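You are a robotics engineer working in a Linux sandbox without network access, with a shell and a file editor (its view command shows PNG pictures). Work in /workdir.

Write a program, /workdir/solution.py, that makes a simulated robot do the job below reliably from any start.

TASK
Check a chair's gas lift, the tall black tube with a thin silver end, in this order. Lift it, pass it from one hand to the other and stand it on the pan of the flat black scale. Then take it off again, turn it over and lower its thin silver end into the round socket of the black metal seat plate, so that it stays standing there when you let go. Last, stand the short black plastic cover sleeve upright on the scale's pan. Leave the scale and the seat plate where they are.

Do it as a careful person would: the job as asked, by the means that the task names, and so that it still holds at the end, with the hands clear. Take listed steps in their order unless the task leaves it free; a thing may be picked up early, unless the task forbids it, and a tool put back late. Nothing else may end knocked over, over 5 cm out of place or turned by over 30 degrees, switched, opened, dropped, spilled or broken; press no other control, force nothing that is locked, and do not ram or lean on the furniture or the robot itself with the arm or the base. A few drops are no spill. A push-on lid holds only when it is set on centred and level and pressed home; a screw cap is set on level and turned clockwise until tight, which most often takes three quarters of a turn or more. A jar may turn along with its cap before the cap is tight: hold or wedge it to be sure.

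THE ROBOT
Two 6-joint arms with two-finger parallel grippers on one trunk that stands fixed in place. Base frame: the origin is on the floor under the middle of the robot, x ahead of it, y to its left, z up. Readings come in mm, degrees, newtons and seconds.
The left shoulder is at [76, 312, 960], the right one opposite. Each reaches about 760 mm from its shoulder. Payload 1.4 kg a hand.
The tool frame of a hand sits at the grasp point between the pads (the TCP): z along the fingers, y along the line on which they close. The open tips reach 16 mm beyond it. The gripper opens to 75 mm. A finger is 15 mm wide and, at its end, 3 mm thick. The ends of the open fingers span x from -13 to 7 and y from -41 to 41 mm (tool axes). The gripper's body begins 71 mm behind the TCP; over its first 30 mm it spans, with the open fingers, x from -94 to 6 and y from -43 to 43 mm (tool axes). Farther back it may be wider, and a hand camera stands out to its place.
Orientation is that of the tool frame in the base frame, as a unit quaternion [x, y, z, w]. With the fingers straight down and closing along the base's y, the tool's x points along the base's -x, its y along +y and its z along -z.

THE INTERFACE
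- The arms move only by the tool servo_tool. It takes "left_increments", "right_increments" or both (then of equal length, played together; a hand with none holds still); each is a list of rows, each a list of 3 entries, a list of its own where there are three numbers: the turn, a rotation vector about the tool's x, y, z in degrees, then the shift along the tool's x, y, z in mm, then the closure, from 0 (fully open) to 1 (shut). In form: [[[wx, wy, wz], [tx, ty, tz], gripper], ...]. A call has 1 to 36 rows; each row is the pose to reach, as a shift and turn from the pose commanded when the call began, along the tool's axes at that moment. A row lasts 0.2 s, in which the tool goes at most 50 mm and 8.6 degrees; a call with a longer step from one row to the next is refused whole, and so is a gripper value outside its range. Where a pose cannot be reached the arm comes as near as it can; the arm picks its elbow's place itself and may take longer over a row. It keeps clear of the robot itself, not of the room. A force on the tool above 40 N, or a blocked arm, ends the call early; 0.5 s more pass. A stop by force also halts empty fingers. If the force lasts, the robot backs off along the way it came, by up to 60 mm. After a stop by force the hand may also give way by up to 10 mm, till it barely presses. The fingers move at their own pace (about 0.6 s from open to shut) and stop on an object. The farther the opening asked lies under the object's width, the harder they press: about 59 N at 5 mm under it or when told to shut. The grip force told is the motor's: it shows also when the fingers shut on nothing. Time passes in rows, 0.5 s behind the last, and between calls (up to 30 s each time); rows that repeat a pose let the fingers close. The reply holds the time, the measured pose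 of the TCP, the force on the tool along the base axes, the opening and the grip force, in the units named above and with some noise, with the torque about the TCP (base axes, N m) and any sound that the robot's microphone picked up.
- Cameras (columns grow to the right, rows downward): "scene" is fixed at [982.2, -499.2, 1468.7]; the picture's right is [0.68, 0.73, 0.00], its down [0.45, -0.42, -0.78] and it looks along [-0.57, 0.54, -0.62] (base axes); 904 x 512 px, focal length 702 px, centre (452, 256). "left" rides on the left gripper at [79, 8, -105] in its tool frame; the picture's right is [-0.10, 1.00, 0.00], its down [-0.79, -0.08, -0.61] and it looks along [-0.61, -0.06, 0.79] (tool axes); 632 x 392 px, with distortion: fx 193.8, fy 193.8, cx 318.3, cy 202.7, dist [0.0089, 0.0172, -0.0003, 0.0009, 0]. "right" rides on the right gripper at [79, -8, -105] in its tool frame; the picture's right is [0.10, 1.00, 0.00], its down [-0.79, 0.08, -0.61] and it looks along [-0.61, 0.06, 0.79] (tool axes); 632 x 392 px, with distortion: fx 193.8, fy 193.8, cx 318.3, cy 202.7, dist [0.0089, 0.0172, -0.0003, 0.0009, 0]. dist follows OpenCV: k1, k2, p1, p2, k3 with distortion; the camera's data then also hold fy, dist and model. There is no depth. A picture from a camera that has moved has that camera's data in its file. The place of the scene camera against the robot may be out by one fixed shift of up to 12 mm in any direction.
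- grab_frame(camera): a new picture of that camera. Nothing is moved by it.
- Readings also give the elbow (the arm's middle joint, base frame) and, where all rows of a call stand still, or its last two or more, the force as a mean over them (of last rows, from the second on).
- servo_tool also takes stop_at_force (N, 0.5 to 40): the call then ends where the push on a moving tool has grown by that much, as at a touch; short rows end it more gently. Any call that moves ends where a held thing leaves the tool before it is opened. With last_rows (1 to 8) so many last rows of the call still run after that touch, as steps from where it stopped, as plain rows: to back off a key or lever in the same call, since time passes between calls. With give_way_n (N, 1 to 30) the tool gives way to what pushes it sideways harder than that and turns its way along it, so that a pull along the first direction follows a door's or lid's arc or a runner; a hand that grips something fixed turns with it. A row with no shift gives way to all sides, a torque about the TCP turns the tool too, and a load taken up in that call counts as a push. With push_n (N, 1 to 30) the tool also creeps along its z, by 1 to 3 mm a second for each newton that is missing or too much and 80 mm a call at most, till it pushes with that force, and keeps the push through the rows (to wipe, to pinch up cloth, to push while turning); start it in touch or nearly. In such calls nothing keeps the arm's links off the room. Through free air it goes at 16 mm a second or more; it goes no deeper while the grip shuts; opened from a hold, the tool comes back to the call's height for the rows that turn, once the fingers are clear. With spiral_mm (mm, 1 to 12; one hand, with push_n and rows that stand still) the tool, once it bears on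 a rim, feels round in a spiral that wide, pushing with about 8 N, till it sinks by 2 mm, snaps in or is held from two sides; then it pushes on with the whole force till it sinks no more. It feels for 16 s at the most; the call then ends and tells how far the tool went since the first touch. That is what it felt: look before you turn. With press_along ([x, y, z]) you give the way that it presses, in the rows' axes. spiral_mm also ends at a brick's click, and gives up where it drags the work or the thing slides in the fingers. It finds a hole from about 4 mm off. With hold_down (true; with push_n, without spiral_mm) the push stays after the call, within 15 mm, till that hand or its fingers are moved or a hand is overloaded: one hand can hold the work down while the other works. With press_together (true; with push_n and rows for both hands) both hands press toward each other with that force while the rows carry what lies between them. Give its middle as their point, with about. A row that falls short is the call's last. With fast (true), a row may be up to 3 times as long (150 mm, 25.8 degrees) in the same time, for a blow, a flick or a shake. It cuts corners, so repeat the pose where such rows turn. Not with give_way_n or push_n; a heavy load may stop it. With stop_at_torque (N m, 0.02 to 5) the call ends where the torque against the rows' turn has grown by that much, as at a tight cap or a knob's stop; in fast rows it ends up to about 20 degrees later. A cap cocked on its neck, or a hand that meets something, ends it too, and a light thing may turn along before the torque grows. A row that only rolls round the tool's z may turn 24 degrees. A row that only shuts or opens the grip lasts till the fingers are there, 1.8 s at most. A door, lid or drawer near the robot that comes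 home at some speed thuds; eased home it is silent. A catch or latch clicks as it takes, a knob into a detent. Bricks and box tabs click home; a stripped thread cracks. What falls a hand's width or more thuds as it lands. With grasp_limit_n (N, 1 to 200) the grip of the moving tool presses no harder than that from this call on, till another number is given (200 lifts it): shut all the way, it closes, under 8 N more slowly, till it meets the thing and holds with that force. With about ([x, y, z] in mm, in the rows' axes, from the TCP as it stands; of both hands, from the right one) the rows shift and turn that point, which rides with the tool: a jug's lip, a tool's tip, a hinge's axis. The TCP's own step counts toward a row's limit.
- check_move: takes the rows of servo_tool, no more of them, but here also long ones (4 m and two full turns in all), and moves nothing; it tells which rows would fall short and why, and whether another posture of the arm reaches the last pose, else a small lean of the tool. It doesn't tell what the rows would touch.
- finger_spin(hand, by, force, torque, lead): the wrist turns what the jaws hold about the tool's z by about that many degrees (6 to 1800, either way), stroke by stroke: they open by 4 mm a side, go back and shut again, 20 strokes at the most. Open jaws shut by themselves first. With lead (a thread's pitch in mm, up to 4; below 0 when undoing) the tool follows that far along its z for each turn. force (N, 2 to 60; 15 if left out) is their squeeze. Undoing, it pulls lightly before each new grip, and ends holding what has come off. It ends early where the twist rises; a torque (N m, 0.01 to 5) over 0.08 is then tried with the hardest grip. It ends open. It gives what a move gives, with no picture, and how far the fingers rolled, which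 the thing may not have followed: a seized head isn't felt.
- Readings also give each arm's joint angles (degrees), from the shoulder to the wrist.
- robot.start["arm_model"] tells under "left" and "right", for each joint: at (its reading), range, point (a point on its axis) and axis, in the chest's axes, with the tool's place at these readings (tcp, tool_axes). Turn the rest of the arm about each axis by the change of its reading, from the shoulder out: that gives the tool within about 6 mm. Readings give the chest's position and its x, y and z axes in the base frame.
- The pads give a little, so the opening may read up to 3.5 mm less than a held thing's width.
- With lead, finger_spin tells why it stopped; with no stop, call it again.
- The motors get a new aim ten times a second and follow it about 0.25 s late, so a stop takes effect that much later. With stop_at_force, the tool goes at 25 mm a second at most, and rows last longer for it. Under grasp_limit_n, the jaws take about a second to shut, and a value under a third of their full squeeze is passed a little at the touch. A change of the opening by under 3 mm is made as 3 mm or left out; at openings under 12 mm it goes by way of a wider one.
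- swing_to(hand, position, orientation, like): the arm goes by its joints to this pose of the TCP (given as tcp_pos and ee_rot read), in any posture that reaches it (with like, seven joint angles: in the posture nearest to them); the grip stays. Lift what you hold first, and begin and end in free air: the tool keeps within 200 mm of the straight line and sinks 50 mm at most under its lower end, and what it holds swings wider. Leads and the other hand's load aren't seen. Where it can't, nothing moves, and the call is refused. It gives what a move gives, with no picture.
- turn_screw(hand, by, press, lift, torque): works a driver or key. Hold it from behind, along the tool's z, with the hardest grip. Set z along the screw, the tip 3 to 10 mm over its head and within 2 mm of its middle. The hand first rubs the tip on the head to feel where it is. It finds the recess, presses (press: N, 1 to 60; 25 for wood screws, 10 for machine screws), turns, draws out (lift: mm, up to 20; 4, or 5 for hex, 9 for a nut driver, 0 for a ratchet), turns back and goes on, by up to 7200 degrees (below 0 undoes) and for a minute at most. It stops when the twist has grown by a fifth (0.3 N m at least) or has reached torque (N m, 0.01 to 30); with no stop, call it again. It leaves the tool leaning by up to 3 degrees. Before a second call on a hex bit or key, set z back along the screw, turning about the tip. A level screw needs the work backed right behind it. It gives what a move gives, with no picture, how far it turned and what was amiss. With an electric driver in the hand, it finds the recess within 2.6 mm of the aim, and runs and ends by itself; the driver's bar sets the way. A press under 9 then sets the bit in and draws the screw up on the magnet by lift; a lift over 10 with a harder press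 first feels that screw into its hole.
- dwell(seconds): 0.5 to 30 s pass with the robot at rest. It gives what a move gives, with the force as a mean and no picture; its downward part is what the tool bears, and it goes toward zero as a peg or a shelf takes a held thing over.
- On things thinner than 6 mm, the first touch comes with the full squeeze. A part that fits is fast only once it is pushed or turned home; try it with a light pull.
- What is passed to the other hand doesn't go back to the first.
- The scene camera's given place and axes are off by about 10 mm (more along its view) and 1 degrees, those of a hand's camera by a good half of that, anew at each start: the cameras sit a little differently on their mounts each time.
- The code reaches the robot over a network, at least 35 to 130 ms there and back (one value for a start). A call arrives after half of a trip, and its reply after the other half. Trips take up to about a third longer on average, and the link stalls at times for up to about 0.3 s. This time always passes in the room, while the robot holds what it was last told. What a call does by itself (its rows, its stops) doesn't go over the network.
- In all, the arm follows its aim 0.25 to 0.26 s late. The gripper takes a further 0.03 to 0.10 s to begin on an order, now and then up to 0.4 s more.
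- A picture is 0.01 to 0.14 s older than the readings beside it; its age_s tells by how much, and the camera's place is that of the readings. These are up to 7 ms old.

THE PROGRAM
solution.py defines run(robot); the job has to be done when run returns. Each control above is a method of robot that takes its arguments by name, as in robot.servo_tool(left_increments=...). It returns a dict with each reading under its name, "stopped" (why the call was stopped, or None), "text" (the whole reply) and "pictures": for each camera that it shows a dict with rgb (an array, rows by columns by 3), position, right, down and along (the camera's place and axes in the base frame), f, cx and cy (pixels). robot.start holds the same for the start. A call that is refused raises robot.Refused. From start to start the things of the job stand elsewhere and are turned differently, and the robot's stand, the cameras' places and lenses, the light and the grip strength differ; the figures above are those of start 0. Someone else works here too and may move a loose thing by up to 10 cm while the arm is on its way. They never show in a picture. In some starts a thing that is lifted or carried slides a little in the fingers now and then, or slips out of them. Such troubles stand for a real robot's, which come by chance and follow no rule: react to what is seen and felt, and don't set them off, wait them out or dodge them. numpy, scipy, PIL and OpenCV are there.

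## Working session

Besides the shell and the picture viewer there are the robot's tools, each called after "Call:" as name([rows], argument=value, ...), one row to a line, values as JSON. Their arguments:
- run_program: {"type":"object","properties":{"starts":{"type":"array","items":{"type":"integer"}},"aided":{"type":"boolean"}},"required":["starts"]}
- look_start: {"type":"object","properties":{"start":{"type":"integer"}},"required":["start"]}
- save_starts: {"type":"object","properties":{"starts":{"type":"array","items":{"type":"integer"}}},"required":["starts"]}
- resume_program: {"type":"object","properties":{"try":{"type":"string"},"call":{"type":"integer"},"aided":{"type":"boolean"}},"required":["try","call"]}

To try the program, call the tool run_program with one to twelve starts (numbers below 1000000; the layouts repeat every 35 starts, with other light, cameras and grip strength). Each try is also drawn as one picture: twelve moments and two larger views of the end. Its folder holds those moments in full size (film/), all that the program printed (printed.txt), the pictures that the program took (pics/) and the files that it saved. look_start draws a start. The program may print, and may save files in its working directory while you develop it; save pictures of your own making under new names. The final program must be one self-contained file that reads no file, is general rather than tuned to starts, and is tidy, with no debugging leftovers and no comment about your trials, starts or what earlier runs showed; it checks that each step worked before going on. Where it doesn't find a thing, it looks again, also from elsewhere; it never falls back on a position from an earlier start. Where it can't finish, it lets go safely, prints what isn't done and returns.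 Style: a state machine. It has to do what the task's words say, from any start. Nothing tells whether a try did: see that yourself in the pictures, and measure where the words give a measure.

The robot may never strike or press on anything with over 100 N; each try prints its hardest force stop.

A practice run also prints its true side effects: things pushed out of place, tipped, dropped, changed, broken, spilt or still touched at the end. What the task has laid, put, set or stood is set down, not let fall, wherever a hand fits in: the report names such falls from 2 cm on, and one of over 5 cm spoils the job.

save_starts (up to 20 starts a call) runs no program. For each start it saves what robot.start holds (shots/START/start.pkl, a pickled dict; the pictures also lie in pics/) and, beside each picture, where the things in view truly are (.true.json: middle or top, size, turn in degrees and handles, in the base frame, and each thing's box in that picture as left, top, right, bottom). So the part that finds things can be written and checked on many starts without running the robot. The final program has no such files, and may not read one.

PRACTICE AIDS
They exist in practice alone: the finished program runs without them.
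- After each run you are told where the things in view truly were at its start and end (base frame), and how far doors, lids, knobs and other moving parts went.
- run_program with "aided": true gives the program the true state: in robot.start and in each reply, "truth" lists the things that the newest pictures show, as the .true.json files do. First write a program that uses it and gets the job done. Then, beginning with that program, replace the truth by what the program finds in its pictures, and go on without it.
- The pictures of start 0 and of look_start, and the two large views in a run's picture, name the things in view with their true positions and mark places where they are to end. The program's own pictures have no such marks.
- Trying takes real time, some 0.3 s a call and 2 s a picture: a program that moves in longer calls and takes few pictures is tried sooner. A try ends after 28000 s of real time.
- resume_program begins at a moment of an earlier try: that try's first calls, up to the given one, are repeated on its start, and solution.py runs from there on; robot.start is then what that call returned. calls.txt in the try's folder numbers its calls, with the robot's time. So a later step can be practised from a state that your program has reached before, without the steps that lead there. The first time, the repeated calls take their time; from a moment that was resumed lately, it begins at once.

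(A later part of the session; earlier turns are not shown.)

View /tmp/a.png

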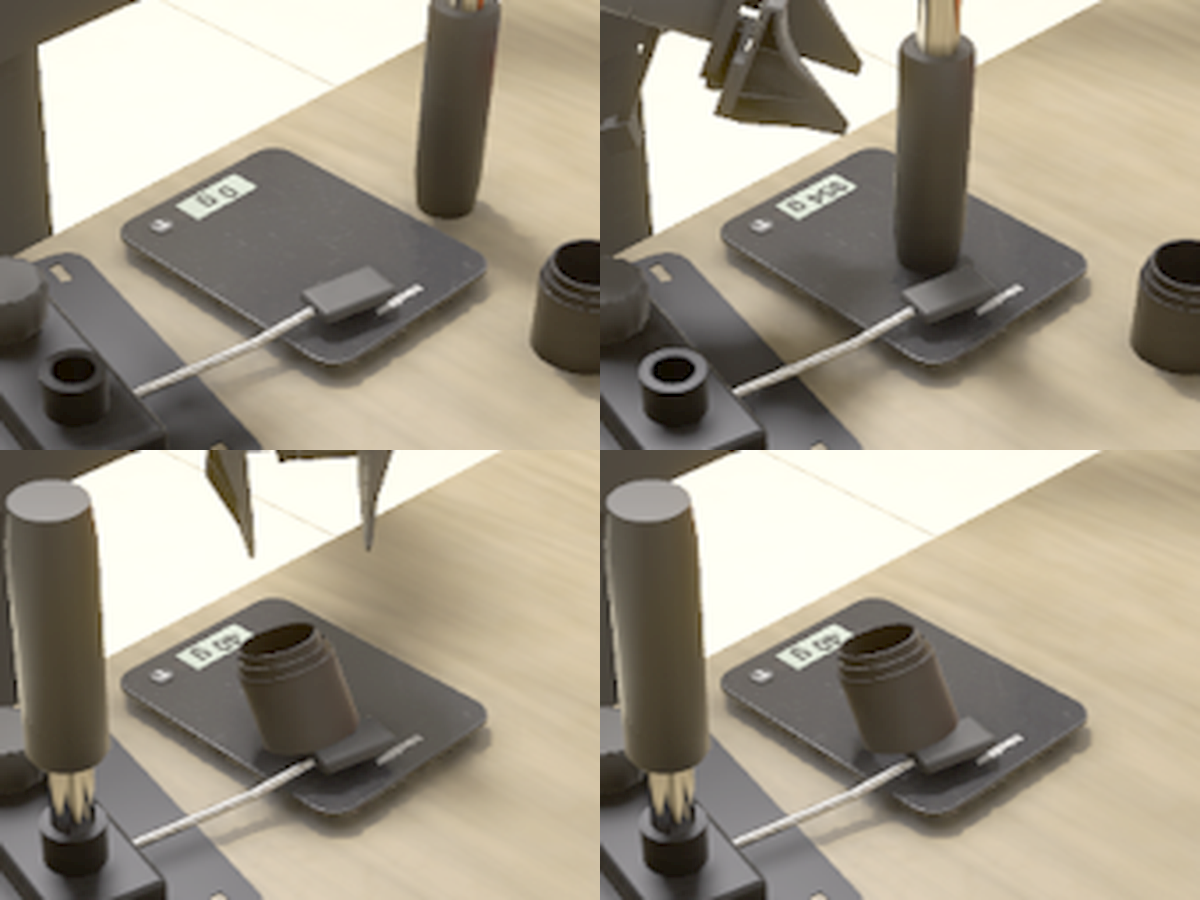

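View /tmp/ends.png

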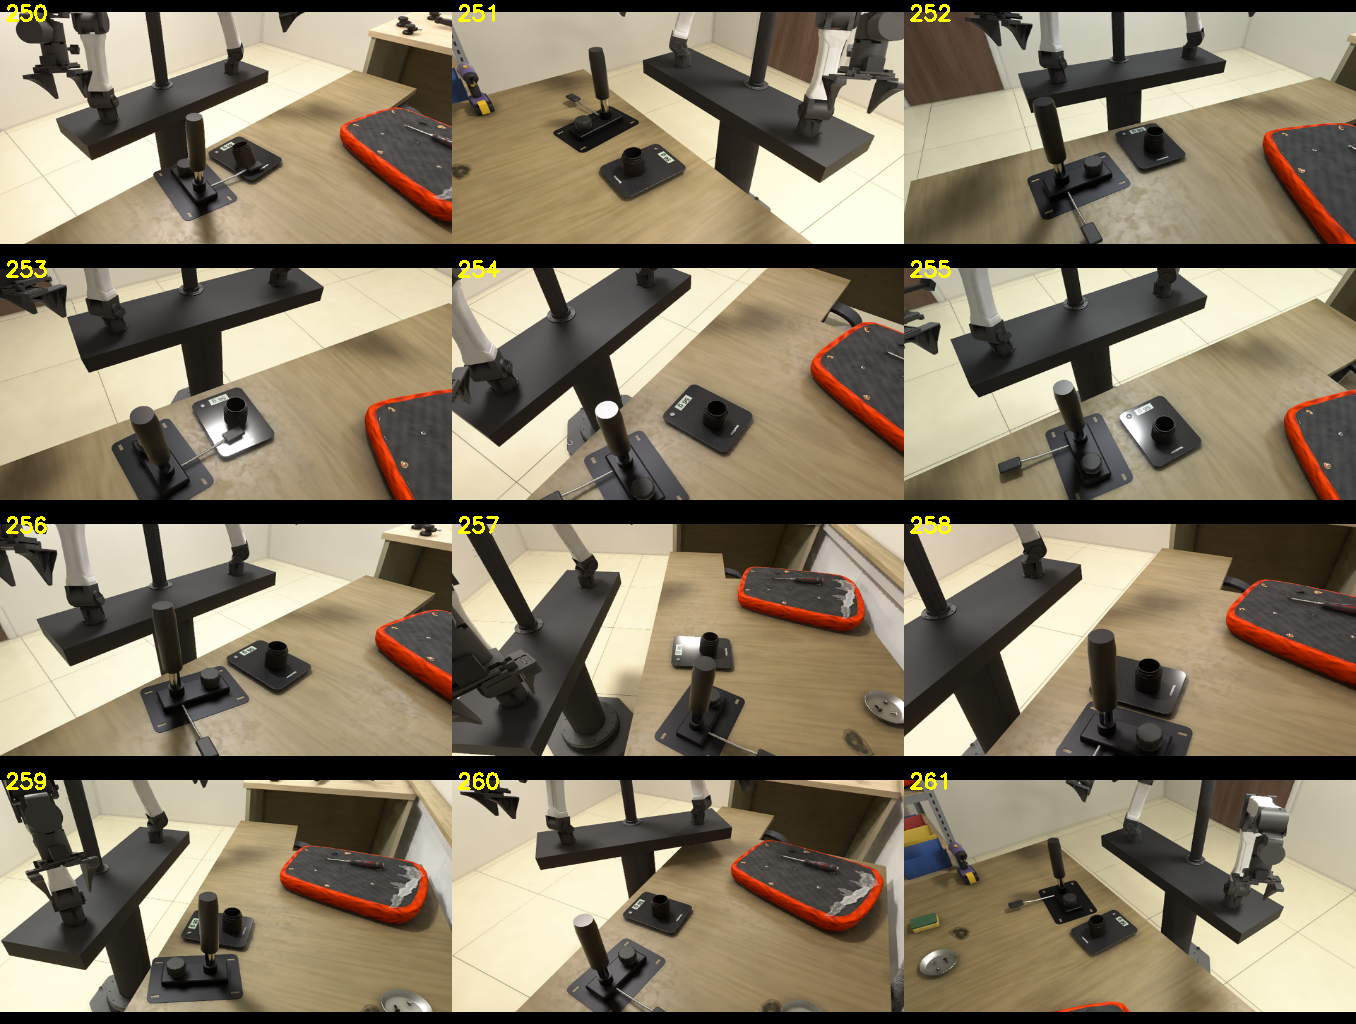

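```bash
cd /workdir && cat src/b_shapes.py src/e_world.py
```

```text
# ---------------------------------------------------------------- the parts (mm, origin under their middle)

TABLE = 715.0


def rounded_box(width, length, corner, centre=(0, 0), step=2.0):
    """Points round a rounded rectangle and their outward normals, in the plane z = 0."""
    points, normals = [], []
    half = np.array([width, length]) / 2 - corner
    for k, sign in enumerate(((1, 1), (-1, 1), (-1, -1), (1, -1))):
        a = np.radians(90 * k + np.arange(0.5, max(int(corner * 1.6 / step), 1)) * 90 / max(int(corner * 1.6 / step), 1))
        arc = np.c_[np.cos(a), np.sin(a)]
        n = np.array([-np.sin(k * np.pi / 2), np.cos(k * np.pi / 2)])
        count = max(int(2 * half[k % 2] / step), 1)
        run = (np.arange(0.5, count) * 2 * half[k % 2] / count)[:, None] * [-n[1], n[0]]
        points += [half * sign + corner * arc, half * sign + corner * n + run]
        normals += [arc, np.tile(n, (count, 1))]
    points, normals = np.concatenate(points) + centre, np.concatenate(normals)
    return np.c_[points, 0 * points[:, 0]], np.c_[normals, 0 * points[:, 0]]


def slab_outline(rim, bottom, top, eye):
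    """The silhouette of an upright prism: its lower edge where it faces the eye, else its upper."""
    points, normals = rim
    facing = ((eye - points) * normals).sum(1) > 0
    return points + np.where(facing, bottom, top)[:, None] * UP, np.cross(UP, normals), normals


def lathe_outline(profile, eye, step=2.0):
    """The silhouette of a body turned about z, from its (radius, height) corners bottom up."""
    profile = np.array(profile, float)
    runs = np.diff(profile, axis=0)
    faces = np.r_[[[0, -1]], unit(runs)[:, ::-1] * [1, -1], [[0, 1]]]
    toward, away = np.arctan2(eye[1], eye[0]), np.hypot(eye[0], eye[1])
    parts = []
    for (r, z), below, above in zip(profile, faces, faces[1:]):
        if below[0] * above[1] - below[1] * above[0] > 0.3:
            a = toward + np.arange(0, 2 * np.pi, step / r)
            radial = np.c_[np.cos(a), np.sin(a), 0 * a]
            sight = np.c_[away * np.cos(a - toward) - r, 0 * a + eye[2] - z]
            on = radial[(sight @ below) * (sight @ above) < 0]
            mean = unit(below + above)
            parts.append((r * on + z * UP, np.cross(UP, on), mean[0] * on + mean[1] * UP))
    for start, run, face in zip(profile, runs, faces[1:]):
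        cosine = (start[0] - face[1] * (eye[2] - start[1]) / max(face[0], 1e-6)) / away
        if abs(cosine) < 1 and run[1] > 2 * step:
            line = start + np.arange(step / 2, run[1], step)[:, None] / run[1] * run
            for a in toward + np.arccos(cosine) * np.array([-1, 1]):
                radial = np.array([np.cos(a), np.sin(a), 0])
                parts.append((line[:, :1] * radial + line[:, 1:] * UP,
                              np.tile(unit(run[0] * radial + run[1] * UP), (len(line), 1)), np.tile(radial, (len(line), 1))))
    return joined(parts)


def joined(parts):
    return tuple(np.concatenate(column) for column in zip(*parts))


def unhidden(outline, eye, capsules):
    """The outline without the points that have one of the capsules in front of or behind them."""
    far = eye + 2 * (outline[0] - eye)
    keep = (segment_distance(eye, far[:, None], capsules[:, :3], capsules[:, 3:6]) > capsules[:, 6]).all(1)
    return tuple(column[keep] for column in outline)


def only(outline, keep):
    return tuple(column[keep] for column in outline)


def grid_of(xs, ys, zs):
    return np.stack(np.meshgrid(xs, ys, zs), -1).reshape(-1, 3).astype(float)


class Shape:
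    """A body's outline for a given eye, capsules round its bulk, and points on its black faces.

    An outline is three arrays: points, tangents, and directions toward the brighter side.
    A glossy round side mirrors its surroundings at the very edge; gloss is the mm that this blurs."""

    capsules = np.zeros((0, 7))
    black = np.zeros((0, 3))
    slab = None
    BALANCE = MIDDLE = gloss = 0.0
    either_way = False

    def rough_outline(self, eye):
        return self.outline(eye)


class Round(Shape):
    """A thing that is turned about its z axis, and that the hands take; MIDDLE is that of its black part."""

    RADIUS, gloss = 0.0, 1.1

    def radius_at(self, height):
        return self.RADIUS

    def fills(self, gap, height):
        """Whether fingers that are shut on the thing at some height would stand so far apart."""
        return -9 < gap - 2 * self.radius_at(height) < 5


class Lift(Round):
    name = "gas lift"
    LENGTH, TUBE, RADIUS, ROD, MIDDLE = 290.0, 191.0, 24.8, 14.0, 95.5
    WEIGHT, BALANCE, SQUEEZE = 9.3, 118.0, 200
    capsules = np.array([[0, 0, 18, 0, 0, 176, 26], [0, 0, 205, 0, 0, 280, 15.0]])
    black = grid_of([-11, 11], [-11, 11], np.arange(20, 180, 17))

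    def radius_at(self, height):
        return self.ROD if height > self.TUBE else self.RADIUS

    def outline(self, eye):
        tube = lathe_outline([(21.8, 0), (self.RADIUS, 30), (self.RADIUS, self.TUBE)], eye)
        return unhidden(tube, eye, np.array([[0, 0, 200, 0, 0, 280, 17.0]]))


class Rod(Shape):
    """The lift's thin end mirrors the room, so its edges may be lighter or darker."""

    either_way = True

    def outline(self, eye):
        rod = lathe_outline([(Lift.ROD, Lift.TUBE + 8), (Lift.ROD, Lift.LENGTH)], eye)
        return unhidden(only(rod, rod[0][:, 2] > Lift.TUBE + 8.5), eye, Lift.capsules[:1])


class Foot(Shape):
    """The lift's flat end catches the light when it is turned up."""

    RIM, either_way = rounded_box(43.62, 43.62, 21.8), True

    def outline(self, eye):
        points, normals = self.RIM
        return only((points, np.cross(UP, normals), -normals), np.full(len(points), eye[2] < -20))


class Cover(Round):
    name = "cover sleeve"
    RADIUS, WALL, LENGTH, MIDDLE = 33.3, 62.0, 77.0, 37.0
    WEIGHT, BALANCE, SQUEEZE = 0.6, 35.0, 14
    capsules = np.array([[0, 0, 26, 0, 0, 51, 39.0]])
    black = grid_of([-12, 12], [-12, 12], [20, 38, 56])

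    def outline(self, eye):
        return lathe_outline([(self.RADIUS, 0), (self.RADIUS, self.WALL), (27.8, self.LENGTH)], eye)


class Scale(Shape):
    name = "scale"
    HEIGHT, PAN, PAN_SIZE = 18.0, np.array([0, 18.0, 18.0]), np.array([146.0, 140.0])
    RIM = rounded_box(170, 220, 22)
    slab = np.array([85.0, 110.0, HEIGHT])
    DISPLAY = rounded_box(60, 24, 0.5, (0, -86.2))
    black = grid_of([-65, -22, 22, 65], [-55, -10, 35, 75], [18])

    def rough_outline(self, eye):
        return slab_outline(self.RIM, 0, self.HEIGHT, eye)

    def outline(self, eye):
        rim = slab_outline(self.RIM, 0, self.HEIGHT - 1, eye)
        display = slab_outline((self.DISPLAY[0], -self.DISPLAY[1]), self.HEIGHT, self.HEIGHT, eye)
        return joined([only(rim, (unit(eye - rim[0]) * rim[2]).sum(1) < -0.08), display])


class Plate(Shape):
    name = "seat plate"
    SOCKET, RIM_HEIGHT, FLOOR_HEIGHT = np.array([0, -45.0, 0]), 62.0, 31.0
    RIM = rounded_box(184, 264, 20)
    slab = np.array([92.0, 132.0, 3.0])
    HANDLE, BORE = rounded_box(62, 32, 5, (201, -45)), rounded_box(28.02, 28.02, 14, SOCKET[:2])
    SLOTS = [rounded_box(9, 22, 0.5, (x, y)) for x in (-68, 68) for y in (-110, 110)]
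    capsules = np.array([[0, 52, 38, 0, 52, 45, 35], [0, -45, 35, 0, -45, 45, 27],
                         [-18, -65, 14, -18, 65, 14, 22], [18, -65, 14, 18, 65, 14, 22],
                         [35, -45, 16, 170, -45, 30, 8], [178, -52, 33, 225, -52, 37, 11], [178, -38, 33, 225, -38, 37, 11.0]])
    black = grid_of([-75, -55, 55, 75], [-85, -15, 40, 85], [2])

    def rough_outline(self, eye):
        return slab_outline(self.RIM, 0, 2.5, eye)

    def outline(self, eye):
        slots = [slab_outline((points, -normals), 0, 2.5, eye) for points, normals in self.SLOTS]
        return joined([unhidden(joined([self.rough_outline(eye)] + slots), eye, self.capsules),
                       unhidden(slab_outline(self.HANDLE, 30, 39, eye), eye, self.capsules[[0, 1, 4]]),
                       unhidden(slab_outline(self.BORE, self.RIM_HEIGHT, self.RIM_HEIGHT, eye), eye, self.capsules[:1])])


class Chest(Shape):
    """The robot's own cross beam, in the base frame: it pins the scene camera to the robot."""

    LOW, HIGH = np.array([-79, -432.9, 794.3]), np.array([162.5, 432.9, 858.0])

    def outline(self, eye):
        size, middle = self.HIGH - self.LOW, (self.HIGH + self.LOW) / 2
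        return slab_outline(rounded_box(size[0], size[1], 1, middle[:2], step=8), self.LOW[2], self.HIGH[2], eye)


class Fingers(Shape):
    """The fingers as the hand's own camera sees them, in the tool frame."""

    INNER = np.array([[5, 0, 14.2], [-4.5, 0, 14.3], [-16.8, 0, 0.7], [-43.2, 0, -40]])
    OUTER = np.array([[6.3, 2.7, 14.2], [8.3, 6.4, -15.6], [10.3, 16.3, -45]])
    BULK = np.r_[INNER, OUTER, [[7, 0, 16], [-62, 0, -68], [12, 22, -55], [12, 24, -72], [12, 0, -72], [-50, 24, -72]]]
    BODY = grid_of([-94, 12], [-48, 48], [-104, -62])
    either_way = True

    def __init__(self, gap):
        self.gap = gap

    def sides(self, points):
        return [(points + [0, self.gap / 2, 0]) * [1, side, 1] for side in (-1, 1)]

    def outline(self, eye):
        parts = []
        for line, side in zip(self.sides(self.INNER) + self.sides(self.OUTER), (1.0, -1.0, -1.0, 1.0)):
            for a, b in zip(line, line[1:]):
                s = np.arange(0.5, np.linalg.norm(b - a), 1.3)[:, None]
                parts.append((a + s * unit(b - a), np.tile(unit(b - a), (len(s), 1)), np.tile([0, side, 0], (len(s), 1))))
        return joined(parts)


# ---------------------------------------------------------------- what stands where

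AREA = (220, 988, -768, 640)
POLE = np.array([[0, 0, 860, 0, 0, 1600, 35.0]])
HALF_TURN, HEAD_DOWN = pose(rot([0, 0, 180])), pose(rot([180, 0, 0]))
NO_CAPSULES = np.zeros((0, 7))
PLAIN, LIKELY = 0.62, 0.45
PROPPED = ((6.0, 120), (14.0, 30))      # slopes of a lift that leans on a flat thing, and how near to one it then is


def spun(place, spins):
    """A place turned about its own z axis by each of some angles."""
    S = np.tile(np.eye(4), np.shape(spins) + (1, 1))
    S[..., :3, :3] = turn_about(2, spins)
    return place @ S


def lying(shape, headings):
    """Poses of a round thing on its side, with its balance point over the origin."""
    return spun(pose(None, shape.RADIUS * UP), headings) @ pose(rot([0, 90, 0])) @ pose(None, -shape.BALANCE * UP)


def perched(shape, places, slope):
    """Poses of a lying thing, tipped by some degrees so that it rests on the rim of one end."""
    middle, a = pose(None, shape.BALANCE * UP), np.radians(abs(slope))
    tipped = places @ middle @ pose(rot([0, slope, 0])) @ inverse(middle)
    return raised(tipped, shape.BALANCE * np.sin(a) - shape.RADIUS * (1 - np.cos(a)))


def other_way_round(shape, T):
    """The pose that looks most like T: a flat thing half turned, a round one end for end."""
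    return T @ HALF_TURN if shape.slab is not None else T @ pose(None, 2 * shape.MIDDLE * UP) @ HEAD_DOWN


def upright(T):
    return bool(abs(T[2, 2]) > 0.9)


def levelled(shape, T):
    """The nearest pose in which a thing truly stands or lies, and the point that it is turned about."""
    if upright(T):
        return turned(T, align(T[:3, 2], UP * np.sign(T[2, 2])), T[:3, 3]), T[:3, 3]
    middle = apply(T, shape.BALANCE * UP)
    return turned(T, align(T[:3, 2], T[:3, 2] * [1, 1, 0]), middle), middle


def along(T, heights):
    """Points on the axis of a thing at poses T."""
    return T[..., None, :3, 3] + np.asarray(heights, float)[:, None] * T[..., None, :3, 2]


def height_of(grip):
    """How far up its axis a thing is held."""
    return inverse(grip)[2, 3]


def slide_of(grip, mm):
    """A held thing may slide along the pads and swivel between them, but hardly anything else."""
    tight = min(mm, 4)
    return spread(mm, 0.12 * tight, 0.5 * mm, 0.08 * tight, 0.5 * mm, 0.1 * tight, about=-grip[:3, 3])


def unsure(body):
    return np.abs(body.root).max() > 3


def room_in(cells):
    """For a map of free cells, padded by one all round, the mm from each to the nearest that isn't free."""
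    return 10 * cv2.distanceTransform(np.pad(cv2.medianBlur(cells.astype(np.uint8), 3), 1), cv2.DIST_L2, 5) - 5


def parts_of(sightings, shape):
    return [Sighting(s.view, Node(np.eye(4), parent=s.body, shape=shape), s.others) for s in sightings]


class World:
    """The cameras and the things, kept up to date by fitting their outlines to pictures."""

    SHAPES = (Plate(), Scale(), Lift(), Cover())

    def __init__(self, robot, arms):
        self.robot, self.arms = robot, arms
        self.scene = Node(camera_pose(robot.start["pictures"]["scene"]), spread(10, 10, 10, 0.7, 0.7, 0.7))
        self.chest = Node(np.eye(4), shape=Chest())
        self.things, self.views, self.sightings, self.ruled_out, self.before = {}, {}, [], {}, None
        xs, ys = np.arange(AREA[0], AREA[1], 10), np.arange(AREA[2], AREA[3], 10)
        self.cells = grid_of(xs, ys, [TABLE])
        self.bare = np.zeros((len(ys), len(xs)), bool)
        self.bare_room = self.known_room = room_in(self.bare)

    def rest(self, shape, T, mm):
        """Note that a thing rests at about this pose."""
        self.things[type(shape)] = Node(T, self.play_of(shape, T, mm), shape=shape)
        return self.things[type(shape)]

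    @contextmanager
    def supposing(self, body, T):
        """Plan as if a thing rested at another pose."""
        self.rest(body.shape, T, 1)
        try:
            yield
        finally:
            self.things[type(body.shape)] = body

    def forget(self, body):
        """Note that a thing has left the hand, or doesn't rest where it was taken to; it may have fallen."""
        del self.things[type(body.shape)]
        spots = [apply(body.world(), body.shape.BALANCE * UP)] if body.parent is None else []
        self.ruled_out[body.shape] = self.ruled_out.get(body.shape, []) + spots

    def missing(self):
        return [shape for shape in self.SHAPES if type(shape) not in self.things]

    def play_of(self, shape, T, mm):
        """The ways in which a thing that rests at T may be off."""
        if shape.slab is not None:
            return spread(mm, mm, 0, 0, 0, mm / 2.5)
        if upright(T):
            lean = 0.7 * mm * (T[2, 2] < 0)
            return spread(mm, mm, 0, lean, lean, 0, about=shape.LENGTH * T[:3, 2])
        propped = mm * self.propped(shape, T)
        return spread(mm, mm, propped, propped / 2, propped / 2, mm / 2, about=shape.BALANCE * T[:3, 2])

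    def loosen(self, body, mm):
        """Allow that a thing, at rest or held, has moved by some mm since it was seen."""
        body.commit(self.play_of(body.shape, body.local(), mm) if body.parent is None else slide_of(body.local(), mm))

    def propped(self, shape, T):
        """Whether a fallen thing lies partly on a flat one."""
        return self.off_flats(along(T, np.linspace(0, 1.7, 6) * shape.BALANCE)).min() < 0

    def bulk(self, but=None):
        return np.concatenate([NO_CAPSULES] + [moved_capsules(body.world(), body.shape.capsules)
< truncated lines 357-403 >
...ene(self):
        """Pin the scene camera to the robot's own beam."""
        self.views = {"scene": self.view("scene")}
        sightings = [Sighting(self.views["scene"], self.chest)]
        search(sightings, [self.scene])
        refine(sightings, [self.scene])
        self.scene.commit(spread(3, 3, 3, 0.2, 0.2, 0.2))

    def calibrate_mount(self, arm, pictures):
        """Find a camera on its mount from its open fingers; gives how well they fit."""
        fingers = Node(np.eye(4), parent=arm.hand, shape=Fingers(arm.gap))
        sightings = [Sighting(View(picture, arm.mount), fingers) for picture in pictures]
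        arm.mount.reset(arm.nominal_mount, arm.mount.root)
        search(sightings, [arm.mount], ((4, 1.0), (2, 0.5), (2, 0.25), (2, 0.1)), 6000)
        refine(sightings, [arm.mount])
        arm.sample_view = self.view(arm.name, pictures[-1])
        return max(hits / count for hits, count, _ in (s.support() for s in sightings))

    def look(self, *cameras):
        """Take pictures and bring the hands and the things into line with them; gives what has been moved."""
        for arm in self.arms.values():
            if arm.load is not None:
                self.loosen(arm.load, min(0.3 + np.abs(arm.q - arm.seen_at).max() / 3, 4))
            arm.before_looking()
        self.views = {camera: self.view(camera) for camera in ("scene",) + cameras}
        moved = self.follow_up([self.views["scene"]])
        self.fit()
        more = self.follow_up(list(self.views.values())) if cameras else []
        if self.reconsider() or more:
            self.fit()
        return moved + more

    def sightings_of(self, body, views=None):
        others = [b for b in self.things.values() if type(b.shape) is not type(body.shape)]
        return [Sighting(view, body, others) for view in views or self.views.values()]

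    def with_ends(self, body, views=None):
        """The sightings of a thing; of a lift that doesn't stand on its foot, those of its ends too."""
        sightings, up = self.sightings_of(body, views), body.world()[2, 2]
        ends = [Rod()] * int(up < 0.9) + [Foot()] * int(up < -0.7) if isinstance(body.shape, Lift) else []
        return sightings + [part for end in ends for part in parts_of(sightings, end)]

    def fit(self):
        bodies = list(self.things.values())
        self.sightings = [s for body in bodies for s in self.with_ends(body)]
        self.sightings = [s for s in self.sightings + self.sightings_of(self.chest, [self.views["scene"]]) if s.trace() > 6]
        loose = [body for body in bodies if body.parent is None and unsure(body)]
        for body in loose:
            search([s for s in self.sightings if s.body is body and s.view.node is self.scene], [body])
        unplaced = [arm.hand for arm in self.arms.values()]
        for arm in sorted(self.arms.values(), key=lambda a: a.load is not None):
            unplaced.remove(arm.hand)
            own = [s for s in self.sightings if (s.body.rides_on(arm.hand) or s.view.node.rides_on(arm.hand))
                   and not any(s.body.rides_on(hand) for hand in unplaced)]
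            if own:
                anchors = [s for s in self.sightings if s.body in loose and s.view.node is self.scene]
                search_twice(own + anchors, [arm.hand] + loose + [body for body in bodies if body is arm.load])
        for body in loose:
            search([s for s in self.sightings if s.body is body], [body])
        refine(self.sightings, [self.scene] + [arm.hand for arm in self.arms.values()] + bodies)
        self.scene.commit(spread(0.3, 0.3, 0.3, 0.02, 0.02, 0.02))
        for arm in self.arms.values():
            arm.after_looking()
        for body in bodies:
            self.loosen(body, 0.4 if body.parent is None else 0.1)

    def shown(self, body, view):
        """The share of a thing's outline that a picture bears out; None where too little of it should show."""
        hits, count, lost = support(self.sightings_of(body, [view]))
        return hits / (count - 0.7 * lost) if count - 0.7 * lost > 25 else None

    def confirms(self, body, camera=None, share=0.55):
        """Whether one of the last pictures, or a camera's, clearly shows the thing where it is taken to be."""
        return any((self.shown(body, view) or 0) > share for name, view in self.views.items() if camera in (None, name))

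    def denials(self, body, views):
        """The pictures that should show a resting thing, unless any of them does."""
        shares = {view: share for view in views if (share := self.shown(body, view)) is not None}
        astray = body.parent is None and max(shares.values(), default=1) < (0.35 if body.shape.slab is None else 0.65)
        return list(shares) if astray else []

    def follow_up(self, views):
        """Find again what none of the pictures shows in its place; gives what has been moved."""
        moved = []
        for body in list(self.things.values()):
            T, shape = body.world(), body.shape
            if T[2, 2] > -0.9 and not unsure(body) and (denials := self.denials(body, views)):
                places = [self.find(shape, view, apply(T, shape.BALANCE * UP), not upright(T))[1] for view in denials]
                fit, place = max(((self.rating(Node(P, shape=shape), views), P) for P in places), key=lambda f: f[0])
                if fit > max(0.5, self.rating(body, views) + 0.2):
                    moved.append(self.rest(shape, place, 4).shape)
        return moved

    def other_grips(self, arm):
        """The ways in which a load may have slid in the fingers, each fitted to the pictures.

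        Where the pictures or the opening speak against its grip, it may be held anywhere along its length."""
        body, grip = arm.load, arm.load.local()
        seeds, rivals = [grip], []
        if not (self.confirms(body, share=0.4) and body.shape.fills(arm.gap, height_of(grip))):
            plumb = arm.hand.world()[2, :3] * [1, 0, 1] * np.sign(body.world()[2, 2])
            hanging = turned(grip, align(grip[:3, 2], plumb), np.zeros(3))
            heights = [h for h in np.arange(10, body.shape.LENGTH, 22) if body.shape.fills(arm.gap, h)]
            seeds += [T @ pose(None, (height_of(T) - h) * UP) for T in (grip, hanging) for h in heights]
        for seed in seeds:
            rivals.append(Node(seed, slide_of(seed, 16), arm.hand, body.shape))
            search(self.sightings_of(rivals[-1]), rivals[-1:], WIDE_SEARCH)
            refine(self.sightings_of(rivals[-1]), rivals[-1:])
        return rivals

    def reconsider(self):
        """Try whether a load has slid far in the fingers, or a flat thing lies the other way round."""
        contests = [(arm.load, self.other_grips(arm)) for arm in self.arms.values() if arm.load is not None]
        contests += [(body, [Node(other_way_round(body.shape, body.local()), shape=body.shape)])
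                     for body in self.things.values() if body.shape.slab is not None]
        changed = False
        for body, rivals in contests:
            rival = max(rivals, key=lambda node: merit(self.sightings_of(node)))
            if merit(self.sightings_of(rival)) > merit(self.sightings_of(body)) + 8:
                body.reset(rival.local(), body.root if body.parent is None else slide_of(rival.local(), 2))
                changed = True
        return changed

    def swap_ends(self):
        """The tube of a lying or held lift looks alike both ways round; gives whether the rod shows at its other end."""
        body = self.things.get(Lift)
        if body is None or (body.parent is None and upright(body.world())):
            return False
        T = other_way_round(body.shape, body.local())
        tubes = [self.sightings_of(node) for node in (body, Node(T, None, body.parent, body.shape))]
        own, other = (merit(tube + parts_of(tube, Rod())) for tube in tubes)
        swap = other > max(own, 0) + 12
        if swap:
            body.reset(T, self.play_of(body.shape, T, 3) if body.parent is None else slide_of(T, 3))
        return swap

    # -- searching

    def rating(self, body, views):
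        """The share of an outline that lies on edges; less where little of it shows or it isn't black."""
        hits, count, _ = support(self.with_ends(body, views))
        dark = 1.0 if isinstance(body.shape, Scale) else min(1.0, 0.3 + max(blackness(view, body) for view in views))
        return hits / (count + 25) * dark

    def plausibility(self, shape, T):
        """A thing is likelier on the bare table, less likely in another, where it was ruled out or nothing changed."""
        middle, points = apply(T, shape.BALANCE * UP), apply(T, shape.black)
        marks = -0.12 * min(2, sum(np.linalg.norm(middle - spot) < 40 for spot in self.ruled_out.get(shape, [])))
        if shape.slab is None:
            others = self.bulk(self.things.get(type(shape)))
            marks -= 0.2 * (capsule_distance(moved_capsules(T, shape.capsules), others).min() < -18)
            if self.before is not None:
                known = self.elbow_room(points, clutter_only=True) > 0
                marks += np.mean(np.where(known, 0.15, -0.12) * (self.off_flats(points) > 12))
                marks -= 0.5 * max(self.unchanged(points[points[:, 2] < TABLE + 80], others).mean() - 0.4, 0)
        return marks

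    def unchanged(self, points, blockers):
        """Which points the scene camera shows no darker than it did before the work began."""
        now = self.views["scene"]
        seen = now.sees(points, blockers) & self.before.sees(points) & (self.off_flats(points) > 20)
        index = now.index(now.project(points))
        return seen & (now.grey[index] > 0.8 * self.before.grey[index])

    def ground(self, shape, spots):
        """The heights at which a thing could rest at spots; nan where another is in the way."""
        if shape.slab is not None:
            return np.where(self.beside(Plate if isinstance(shape, Scale) else Scale, spots) > 70, TABLE, np.nan)
        heights = TABLE + Scale.HEIGHT * (self.beside(Scale, spots) < 0)
        return np.where(self.beside(Plate, spots) > (10 if isinstance(shape, Cover) else -45), heights, np.nan)

    def find(self, shape, view, near=None, fallen=False):
        """Search for a thing, all over or near a point; gives how well the best place fits, and its pose."""
        area = AREA if near is None else (near[0] - 128, near[0] + 127, near[1] - 128, near[1] + 127)
        two_ways, headings = shape.slab is not None or fallen, np.arange(0, 180, 8)
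        rests = lying(shape, headings) if fallen else spun(np.eye(4), np.arange(0, 180 if two_ways else 1, 6))
        found = scan(view, shape, rests, area, lambda spots: self.ground(shape, spots))
        for slope, within in PROPPED * (fallen and isinstance(shape, Lift)):
            tipped = np.concatenate([perched(shape, rests, slope), perched(shape, rests, -slope)])
            found += scan(view, shape, tipped, area, lambda spots: np.where(self.off_flats(spots) < within, TABLE, np.nan), 5)
        fits = [(0.0, np.eye(4))]
        for T in found:
            for start in (T, other_way_round(shape, T))[:1 + two_ways]:
                body = Node(start, np.c_[self.play_of(shape, start, 9), spread(0, 0, 3, 0, 0, 0)], shape=shape)
                sighting = self.sightings_of(body, [view])
                if fallen:
                    search(sighting, [body], tries=800)
                refine(sighting, [body], (6, 4, 2))
                place = raised(body.world(), -3 * body.z[-1])
                if fallen and not self.propped(shape, place):
                    place, point = levelled(shape, place)
                    place = raised(place, TABLE + shape.RADIUS - point[2])
                fits.append((self.rating(body, [view]) + self.plausibility(shape, place), place))
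        return max(fits, key=lambda fit: fit[0])

    def seek(self, shape, view):
        """Search a picture for a thing that may stand, lie or sit in the socket."""
        fits = [self.find(shape, view)]
        if isinstance(shape, Lift) and Plate in self.things:
            fits.append((self.rating(Node(self.seat(), shape=shape), [view]), self.seat()))
        if shape.slab is None and shape in self.ruled_out and max(fit for fit, _ in fits) < 0.75:
            fits.append(self.find(shape, view, fallen=True))
        return max(fits, key=lambda fit: fit[0])

    def adopt(self, shape, guesses):
        """Take a thing to be at one of some (fit, pose): of those that fit best, the one on which the pictures agree."""
        best = max(fit for fit, _ in guesses)
        places = [T for fit, T in guesses if fit > best - 0.1]
        places += [other_way_round(shape, T) for T in places if not upright(T)]
        bodies = [Node(T, self.play_of(shape, T, mm), shape=shape) for T in places for mm in ([6] if upright(T) else [8, 18])]
        for body in bodies:
            search(self.sightings_of(body), [body], WIDE_SEARCH, 6000)
            refine(self.with_ends(body), [body], (4, 3, 2))
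        T = max(bodies, key=lambda body: merit(self.with_ends(body))).world()
        self.rest(shape, T, 10 if upright(T) else 4)

    # -- the table

    def map_table(self, view):
        """Note the cells that a picture shows to be bare table: those that look like most of it."""
        beside = self.off_flats(self.cells)
        seen = view.sees(self.cells, self.bulk() + [0, 0, 0, 0, 0, 0, 3]) & (beside > 0)
        seen &= apply(inverse(self.things[Scale].world()), self.cells)[:, 1] > -Scale.slab[1]
        near = seen & (beside < 150)
        if near.sum() > 80:
            colours = np.log(cv2.blur(view.rgb, (3, 3))[view.index(view.project(self.cells))] + 8.0)
            off = colours - np.median(colours[near], axis=0)
            bright = off.mean(1)
            alike = (np.abs(bright + 0.1) < 0.45) & (np.abs(off - bright[:, None]).max(1) < 0.08)
            self.bare |= (seen & alike).reshape(self.bare.shape)
            taken = (beside < 30) | (capsule_distance(np.c_[self.cells, self.cells, 0 * beside], self.bulk()) < 35)
            self.bare_room, self.known_room = room_in(self.bare), room_in(self.bare | taken.reshape(self.bare.shape))

    def remember_scene(self):
        """Keep the scene camera's picture, without the things in it, as the background of later searches."""
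        self.before = self.views["scene"]
        self.before.blockers = np.r_[self.before.blockers, self.bulk() + [0, 0, 0, 0, 0, 0, 6]]

    def elbow_room(self, points, clutter_only=False):
        """How far points lie from all that isn't known to be bare table, or only from what is wholly unknown."""
        room = self.known_room if clutter_only else self.bare_room
        index = np.rint((points[..., :2] - self.cells[0, :2]) / 10).astype(int) + 1
        index = np.clip(index, 0, np.array(room.shape[::-1]) - 1)
        return room[index[..., 1], index[..., 0]]
```

```bash
cd /workdir && sed -n 132,186p src/e_world.py; cat src/g_hands.py
```

```text
        return self.off_flats(along(T, np.linspace(0, 1.7, 6) * shape.BALANCE)).min() < 0

    def bulk(self, but=None):
        return np.concatenate([NO_CAPSULES] + [moved_capsules(body.world(), body.shape.capsules)
                                               for body in self.things.values() if body is not but])

    def beside(self, kind, points):
        """How far points lie outside a flat thing's footprint."""
        if kind not in self.things:
            return np.full(len(points), np.inf)
        body = self.things[kind]
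        return (np.abs(apply(inverse(body.world()), points)[:, :2]) - body.shape.slab[:2]).max(1)

    def off_flats(self, points):
        return np.minimum(self.beside(Scale, points), self.beside(Plate, points))

    def seat(self, tip_height=Plate.FLOOR_HEIGHT):
        """The lift's pose head down over the socket, with its tip at a height over the table."""
        return pose(None, apply(self.things[Plate].world(), Plate.SOCKET) + (tip_height + Lift.LENGTH) * UP) @ HEAD_DOWN

    def tip(self):
        """Where the lift's tip is, from the point of the table under the socket."""
        return apply(self.things[Lift].world(), Lift.LENGTH * UP) - apply(self.things[Plate].world(), Plate.SOCKET)

    def in_socket(self):
        return self.things[Lift].parent is None and np.linalg.norm(self.tip() - Plate.FLOOR_HEIGHT * UP) < 8

    def on_pan(self, body):
        T = inverse(self.things[Scale].world()) @ body.world()
        inside = np.abs(T[:3, 3] - Scale.PAN) < np.r_[Scale.PAN_SIZE / 2 - body.shape.RADIUS + 3, 5]
        return body.parent is None and T[2, 2] > 0.9 and inside.all()

    # -- pictures

    def view(self, camera, picture=None):
        """A picture, new unless one is given, with what the robot itself hides of it."""
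        picture = picture or self.robot.grab_frame(camera=camera)["pictures"][camera]
        blockers = [POLE]
        for arm in self.arms.values():
            capsules = arm.capsules(arm.q) + [0, 0, 0, 0, 0, 0, 5]
            blockers.append(capsules[arm.LINKS] if arm.name == camera else capsules)
        view = View(picture, self.scene if camera == "scene" else self.arms[camera].mount, np.concatenate(blockers))
        if camera != "scene":
            fingers, to_camera = Fingers(self.arms[camera].gap), inverse(view.node.local())
            for part in fingers.sides(fingers.BULK) + [fingers.BODY]:
                hull = cv2.convexHull(np.clip(view.pixels(apply(to_camera, part)), -2000, 2000).astype(np.int32))
                cv2.fillConvexPoly(view.clear, hull, 0)
                cv2.polylines(view.clear, [hull], True, 0, 5)
        return view

    def register_scene(self):
        """Pin the scene camera to the robot's own beam."""
        self.views = {"scene": self.view("scene")}
        sightings = [Sighting(self.views["scene"], self.chest)]
        search(sightings, [self.scene])


# ---------------------------------------------------------------- taking and putting

SPINS, LEANS = np.arange(-180, 180, 3.0), np.array([0, -6, 6, -12, 12.0])
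STANDOFF, HOVER, OPEN = 70.0, 50.0, 75.0


def spins_for(T):
    """The turns about a thing's own axis from which a hand may come."""
    if upright(T):
        return SPINS
    down = T[:3, :3].T @ -UP
    return np.degrees(np.arctan2(down[1], down[0])) + np.r_[LEANS, -20, 20, -28, 28, -37, 37, -46, 46]


def opening_for(body, grip):
    """The fingers come wide open, except for a shallow grip on a lying thing, where the table is in their way."""
    if upright(body.world()) or inverse(grip)[0, 3] > -9.5:
        return OPEN
    return min(2 * body.shape.radius_at(height_of(grip)) + 15, OPEN)


def laying_slope(arm):
    """By how much a load has to be tipped when it is laid down, for the hand's bulk to stay off the table."""
    shape, grip = arm.carried()
    bulk = moved_capsules(inverse(grip), arm.hand_capsules()[4:])
    ends = bulk[:, 3:6] - shape.BALANCE * UP
    rises = np.degrees(np.arctan2(-ends[:, :2] @ unit(grip[2, :2]) - bulk[:, 6], np.abs(ends[:, 2])))
    return -np.sign(ends[rises.argmin(), 2]) * max(5 - rises.min(), 0)


class Hands:
    """The skills that the job is made of."""

    PARKED = np.array([42, -15, 0, 85, 0, 0.0])

    def __init__(self, robot):
        self.robot = robot
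        self.left, self.right = Arm(robot, "left"), Arm(robot, "right")
        self.left.other, self.right.other = self.right, self.left
        self.arms = (self.left, self.right)
        self.world = World(robot, {arm.name: arm for arm in self.arms})

    def mirrored(self, arm, q):
        """A posture of the left arm, for either."""
        return np.array(q, float) * ([1] * 6 if arm is self.left else [-1, 1, 1, 1, -1, -1])

    def go(self, arm, q):
        """Move to a posture by a clear way, more gently with a load; an idle arm makes room if need be."""
        if np.abs(q - arm.q).max() < 1.5:
            return
        way = find_way(self.world, arm, q)
        if way is None and arm.other.load is None:
            aside = find_way(self.world, arm.other, self.mirrored(arm.other, self.PARKED))
            if aside is not None:
                arm.other.follow(aside)
                way = find_way(self.world, arm, q)
        if way is None:
            raise Trouble(f"the {arm.name} arm finds no clear way")
        arm.follow(way, *((32.0, 6.0) if arm.load is None else (24.0, 4.5)))
        if (np.array(gap_between(arm.hand.world(), arm.pose_at(q))) > (12, 3)).any():
            arm.insist(arm.aim)

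    def park(self, arm):
        self.go(arm, self.mirrored(arm, self.PARKED))

    def draw_back(self, arm):
        """Take a hand, with what it holds, straight away from what it is close to."""
        here = arm.hand.world()
        moves = [raised(here, HOVER), raised(backed(here, HOVER / 2), HOVER / 2)]
        for T in [backed(here, STANDOFF), backed(here, HOVER)] * (arm.load is None) + moves:
            room = clearance(self.world, arm, np.array([arm.q, arm.posture_for(T)[0]]))
            if ease(arm, T, arm.carried()) > -3 and room[1] > min(room[0] - 3, 5):
                return arm.line(T)

    # -- looking

    def look(self, *arms):
        """Look with the scene camera and those of some arms; things that have gone astray are trouble."""
        for arm in self.arms:
            if arm.load is not None and not arm.holds():
                raise Trouble(f"the {arm.load.shape.name} has left the fingers")
        moved = self.world.look(*(arm.name for arm in arms))
        if moved:
            raise Trouble(f"the {moved[0].name} has been moved")
        if self.world.swap_ends():
            raise Trouble("the gas lift points the other way")

    def sight(self, body, arm, *watchers):
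        """Look, and look again with an open mind, until an arm's camera bears out where a thing is."""
        for doubt, share in ((0, 0.58), (2.5, 0.52), (4, 0.45)):
            if doubt:
                arm.loosen(doubt)
                self.world.loosen(body, 4 * doubt)
            self.look(arm, *watchers)
            blind = self.world.shown(body, self.world.views[arm.name]) is None
            if self.world.confirms(body, None if blind or body.parent is not None else arm.name, share):
                return
        if body.parent is None:
            self.world.forget(body)
        raise Trouble(f"the {body.shape.name} isn't seen where it should be")

    def watch(self, arm, points, other_q):
        """Bring an arm's camera to where it sees points, out of the way of a posture of the other arm."""
        q = lookout(self.world, arm, points, other_q)
        if q is not None:
            self.go(arm, q)

    # -- taking

    def rate_hold(self, arm, places, shape, grip, cost):
        """Score taking a thing with a grip, and lifting it, were it at each of some places."""
        T, body = places @ inverse(grip), self.world.things[type(shape)]
        stages = [(T, None), (backed(T, STANDOFF), None), (raised(T, HOVER), (shape, grip))]
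        return rate(self.world, arm, stages, cost + strain(arm, T), gap=opening_for(body, grip), skip=body,
                    other_q=self.mirrored(arm.other, self.PARKED))

    def hold_for(self, arm, body, grips):
        """The best way for an arm to take a thing with one of some (grip, cost): score, grip, spin."""
        best, spins = (-np.inf, None, None), spins_for(body.world())
        for grip, cost in sorted(grips, key=lambda g: g[1]):
            if -cost > best[0]:
                score = self.rate_hold(arm, spun(body.world(), spins), body.shape, grip, cost)
                best = max(best, (score.max(), grip, spins[score.argmax()]), key=lambda hold: hold[0])
        return best

    def close_on(self, arm, body, grip, spin):
        """Come up to a thing in steps, correcting by sight, and close the fingers on it."""
        def wish():
            return spun(body.world(), spin) @ inverse(grip)

        def goal(back):
            return arm.pose_at(arm.posture_for(backed(wish(), back))[0])

        def come_to(back, lead=0.0):
            T = goal(back)
            arm.line(shifted(T, lead), free=back > 0)
            miss = (arm.hand.world() - T)[:3, 3]
            if np.linalg.norm(miss) > 20:
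                arm.sore_spots.append(arm.q)
                raise Trouble(f"the {arm.name} hand is held up")
            self.sight(body, arm, *watchers)
            if ease(arm, wish()) < -1:
                raise Trouble(f"the {body.shape.name} needs another grip")
            return miss

        watchers = [arm.other] * (body.parent is not None)
        if opening_for(body, grip) < OPEN:
            arm.grip(1 - opening_for(body, grip) / OPEN)
        above = raised(goal(STANDOFF), HOVER)
        if not watchers and gap_between(arm.hand.world(), above)[0] > 100 and ease(arm, above) > 2:
            if clearance(self.world, arm, arm.posture_for(above)[0]) > 25:
                self.go(arm, arm.posture_for(above)[0])
                self.look(arm)
        self.go(arm, arm.posture_for(goal(STANDOFF))[0])
        self.sight(body, arm, *watchers)
        come_to(32.0)
        lead = np.zeros(3)
        for tolerance in (3.5, 4.5, 6.0, 9.0):
            lead = np.clip(lead - 0.6 * come_to(0.0, lead), -5, 5)
            if gap_between(arm.hand.world(), goal(0.0))[0] < tolerance:
                break
            arm.line(goal(28.0))
        else:
            arm.sore_spots.append(arm.q)
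            raise Trouble(f"the {arm.name} hand doesn't come to rest at the {body.shape.name}")
        arm.grip(1.0, grasp_limit_n=body.shape.SQUEEZE)
        if not body.shape.fills(arm.gap, height_of(grip)):
            if body.parent is None and not arm.holds() and not self.world.confirms(body, arm.name, 0.7):
                self.world.forget(body)
            raise Trouble(f"the {arm.name} fingers didn't close on the {body.shape.name}")
        grip = inverse(arm.hand.world()) @ body.world()
        grip = turned(grip, align(grip[:3, 2], grip[:3, 2] * [1, 0, 1]), apply(grip, height_of(grip) * UP))
        grip[1, 3] = 0
        body.parent, arm.load = arm.hand, body
        body.reset(grip, slide_of(grip, 2.0))

    def take(self, arm, body, grip, spin):
        self.park(arm.other)
        self.close_on(arm, body, grip, spin)
        play({arm: arm.shift_load(1.0)})
        arm.line(raised(arm.hand.world(), HOVER))
        self.sight(body, arm)

    # -- putting

    def place_for(self, arm, places, cost):
        """The best of some places for what an arm holds."""
        T, load = places @ inverse(arm.load.local()), arm.carried()
        stages = [(T, load), (raised(T, HOVER), load), (backed(T, STANDOFF), None)]
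        score = rate(self.world, arm, stages, cost + strain(arm, T), gap=OPEN)
        if not np.isfinite(score).any():
            raise NoPlace(f"the {arm.name} arm has no place for the {arm.load.shape.name}")
        return places[score.argmax()]

    def put(self, arm, place):
        """Set what an arm holds down at a place, let go and draw back; gives the thing at rest."""
        body = arm.load
        self.go(arm, arm.posture_for(raised(place @ inverse(body.local()), HOVER))[0])
        self.sight(body, arm)
        arm.line(raised(place @ inverse(body.local()), 14))
        self.look(arm)
        return self.set_down(arm, place)

    def set_down(self, arm, place):
        """The end of putting, from just over the place."""
        body = arm.load
        self.touch_down(arm, place)
        level, (_, _, height) = levelled(body.shape, place)
        arm.hand.measured(levelled(body.shape, body.world())[1], height, 1.5)
        arm.after_looking()
        self.look(arm)
        T, point = levelled(body.shape, body.world())
        if gap_between(level, place)[1] < 1 and gap_between(T, body.world())[1] > 3:
            arm.line(T @ inverse(body.local()), 6.0, free=False)
        return self.let_go(arm, raised(T, (height if upright(T) else TABLE + body.shape.RADIUS) - point[2]), 5)

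    def touch_down(self, arm, place, depths=(9, 18, 28, 40)):
        """Lower a load onto a place until something bears it, and leave its weight to that."""
        body = arm.load
        for depth in depths:
            T = raised(place @ inverse(body.local()), -depth)
            arm.line(T, 7.0, free=False)
            if arm.hand.world()[2, 3] > T[2, 3] + 5:
                reached = shifted(place, levelled(body.shape, body.world())[1] - levelled(body.shape, place)[1])
                return play({arm: arm.shift_load(0.0, raised(reached @ inverse(body.local()), -1.5))})
        raise Trouble(f"nothing bears the {body.shape.name}")

    def let_go(self, arm, T, mm):
        """Open the fingers on a thing that rests within some mm of T, draw back and see that it stays."""
        shape, arm.load = arm.load.shape, None
        body = self.world.rest(shape, T, mm)
        arm.grip(0.0)
        arm.loosen(0.8)
        arm.line(backed(arm.hand.world(), STANDOFF))
        self.sight(body, arm)
        return body
```

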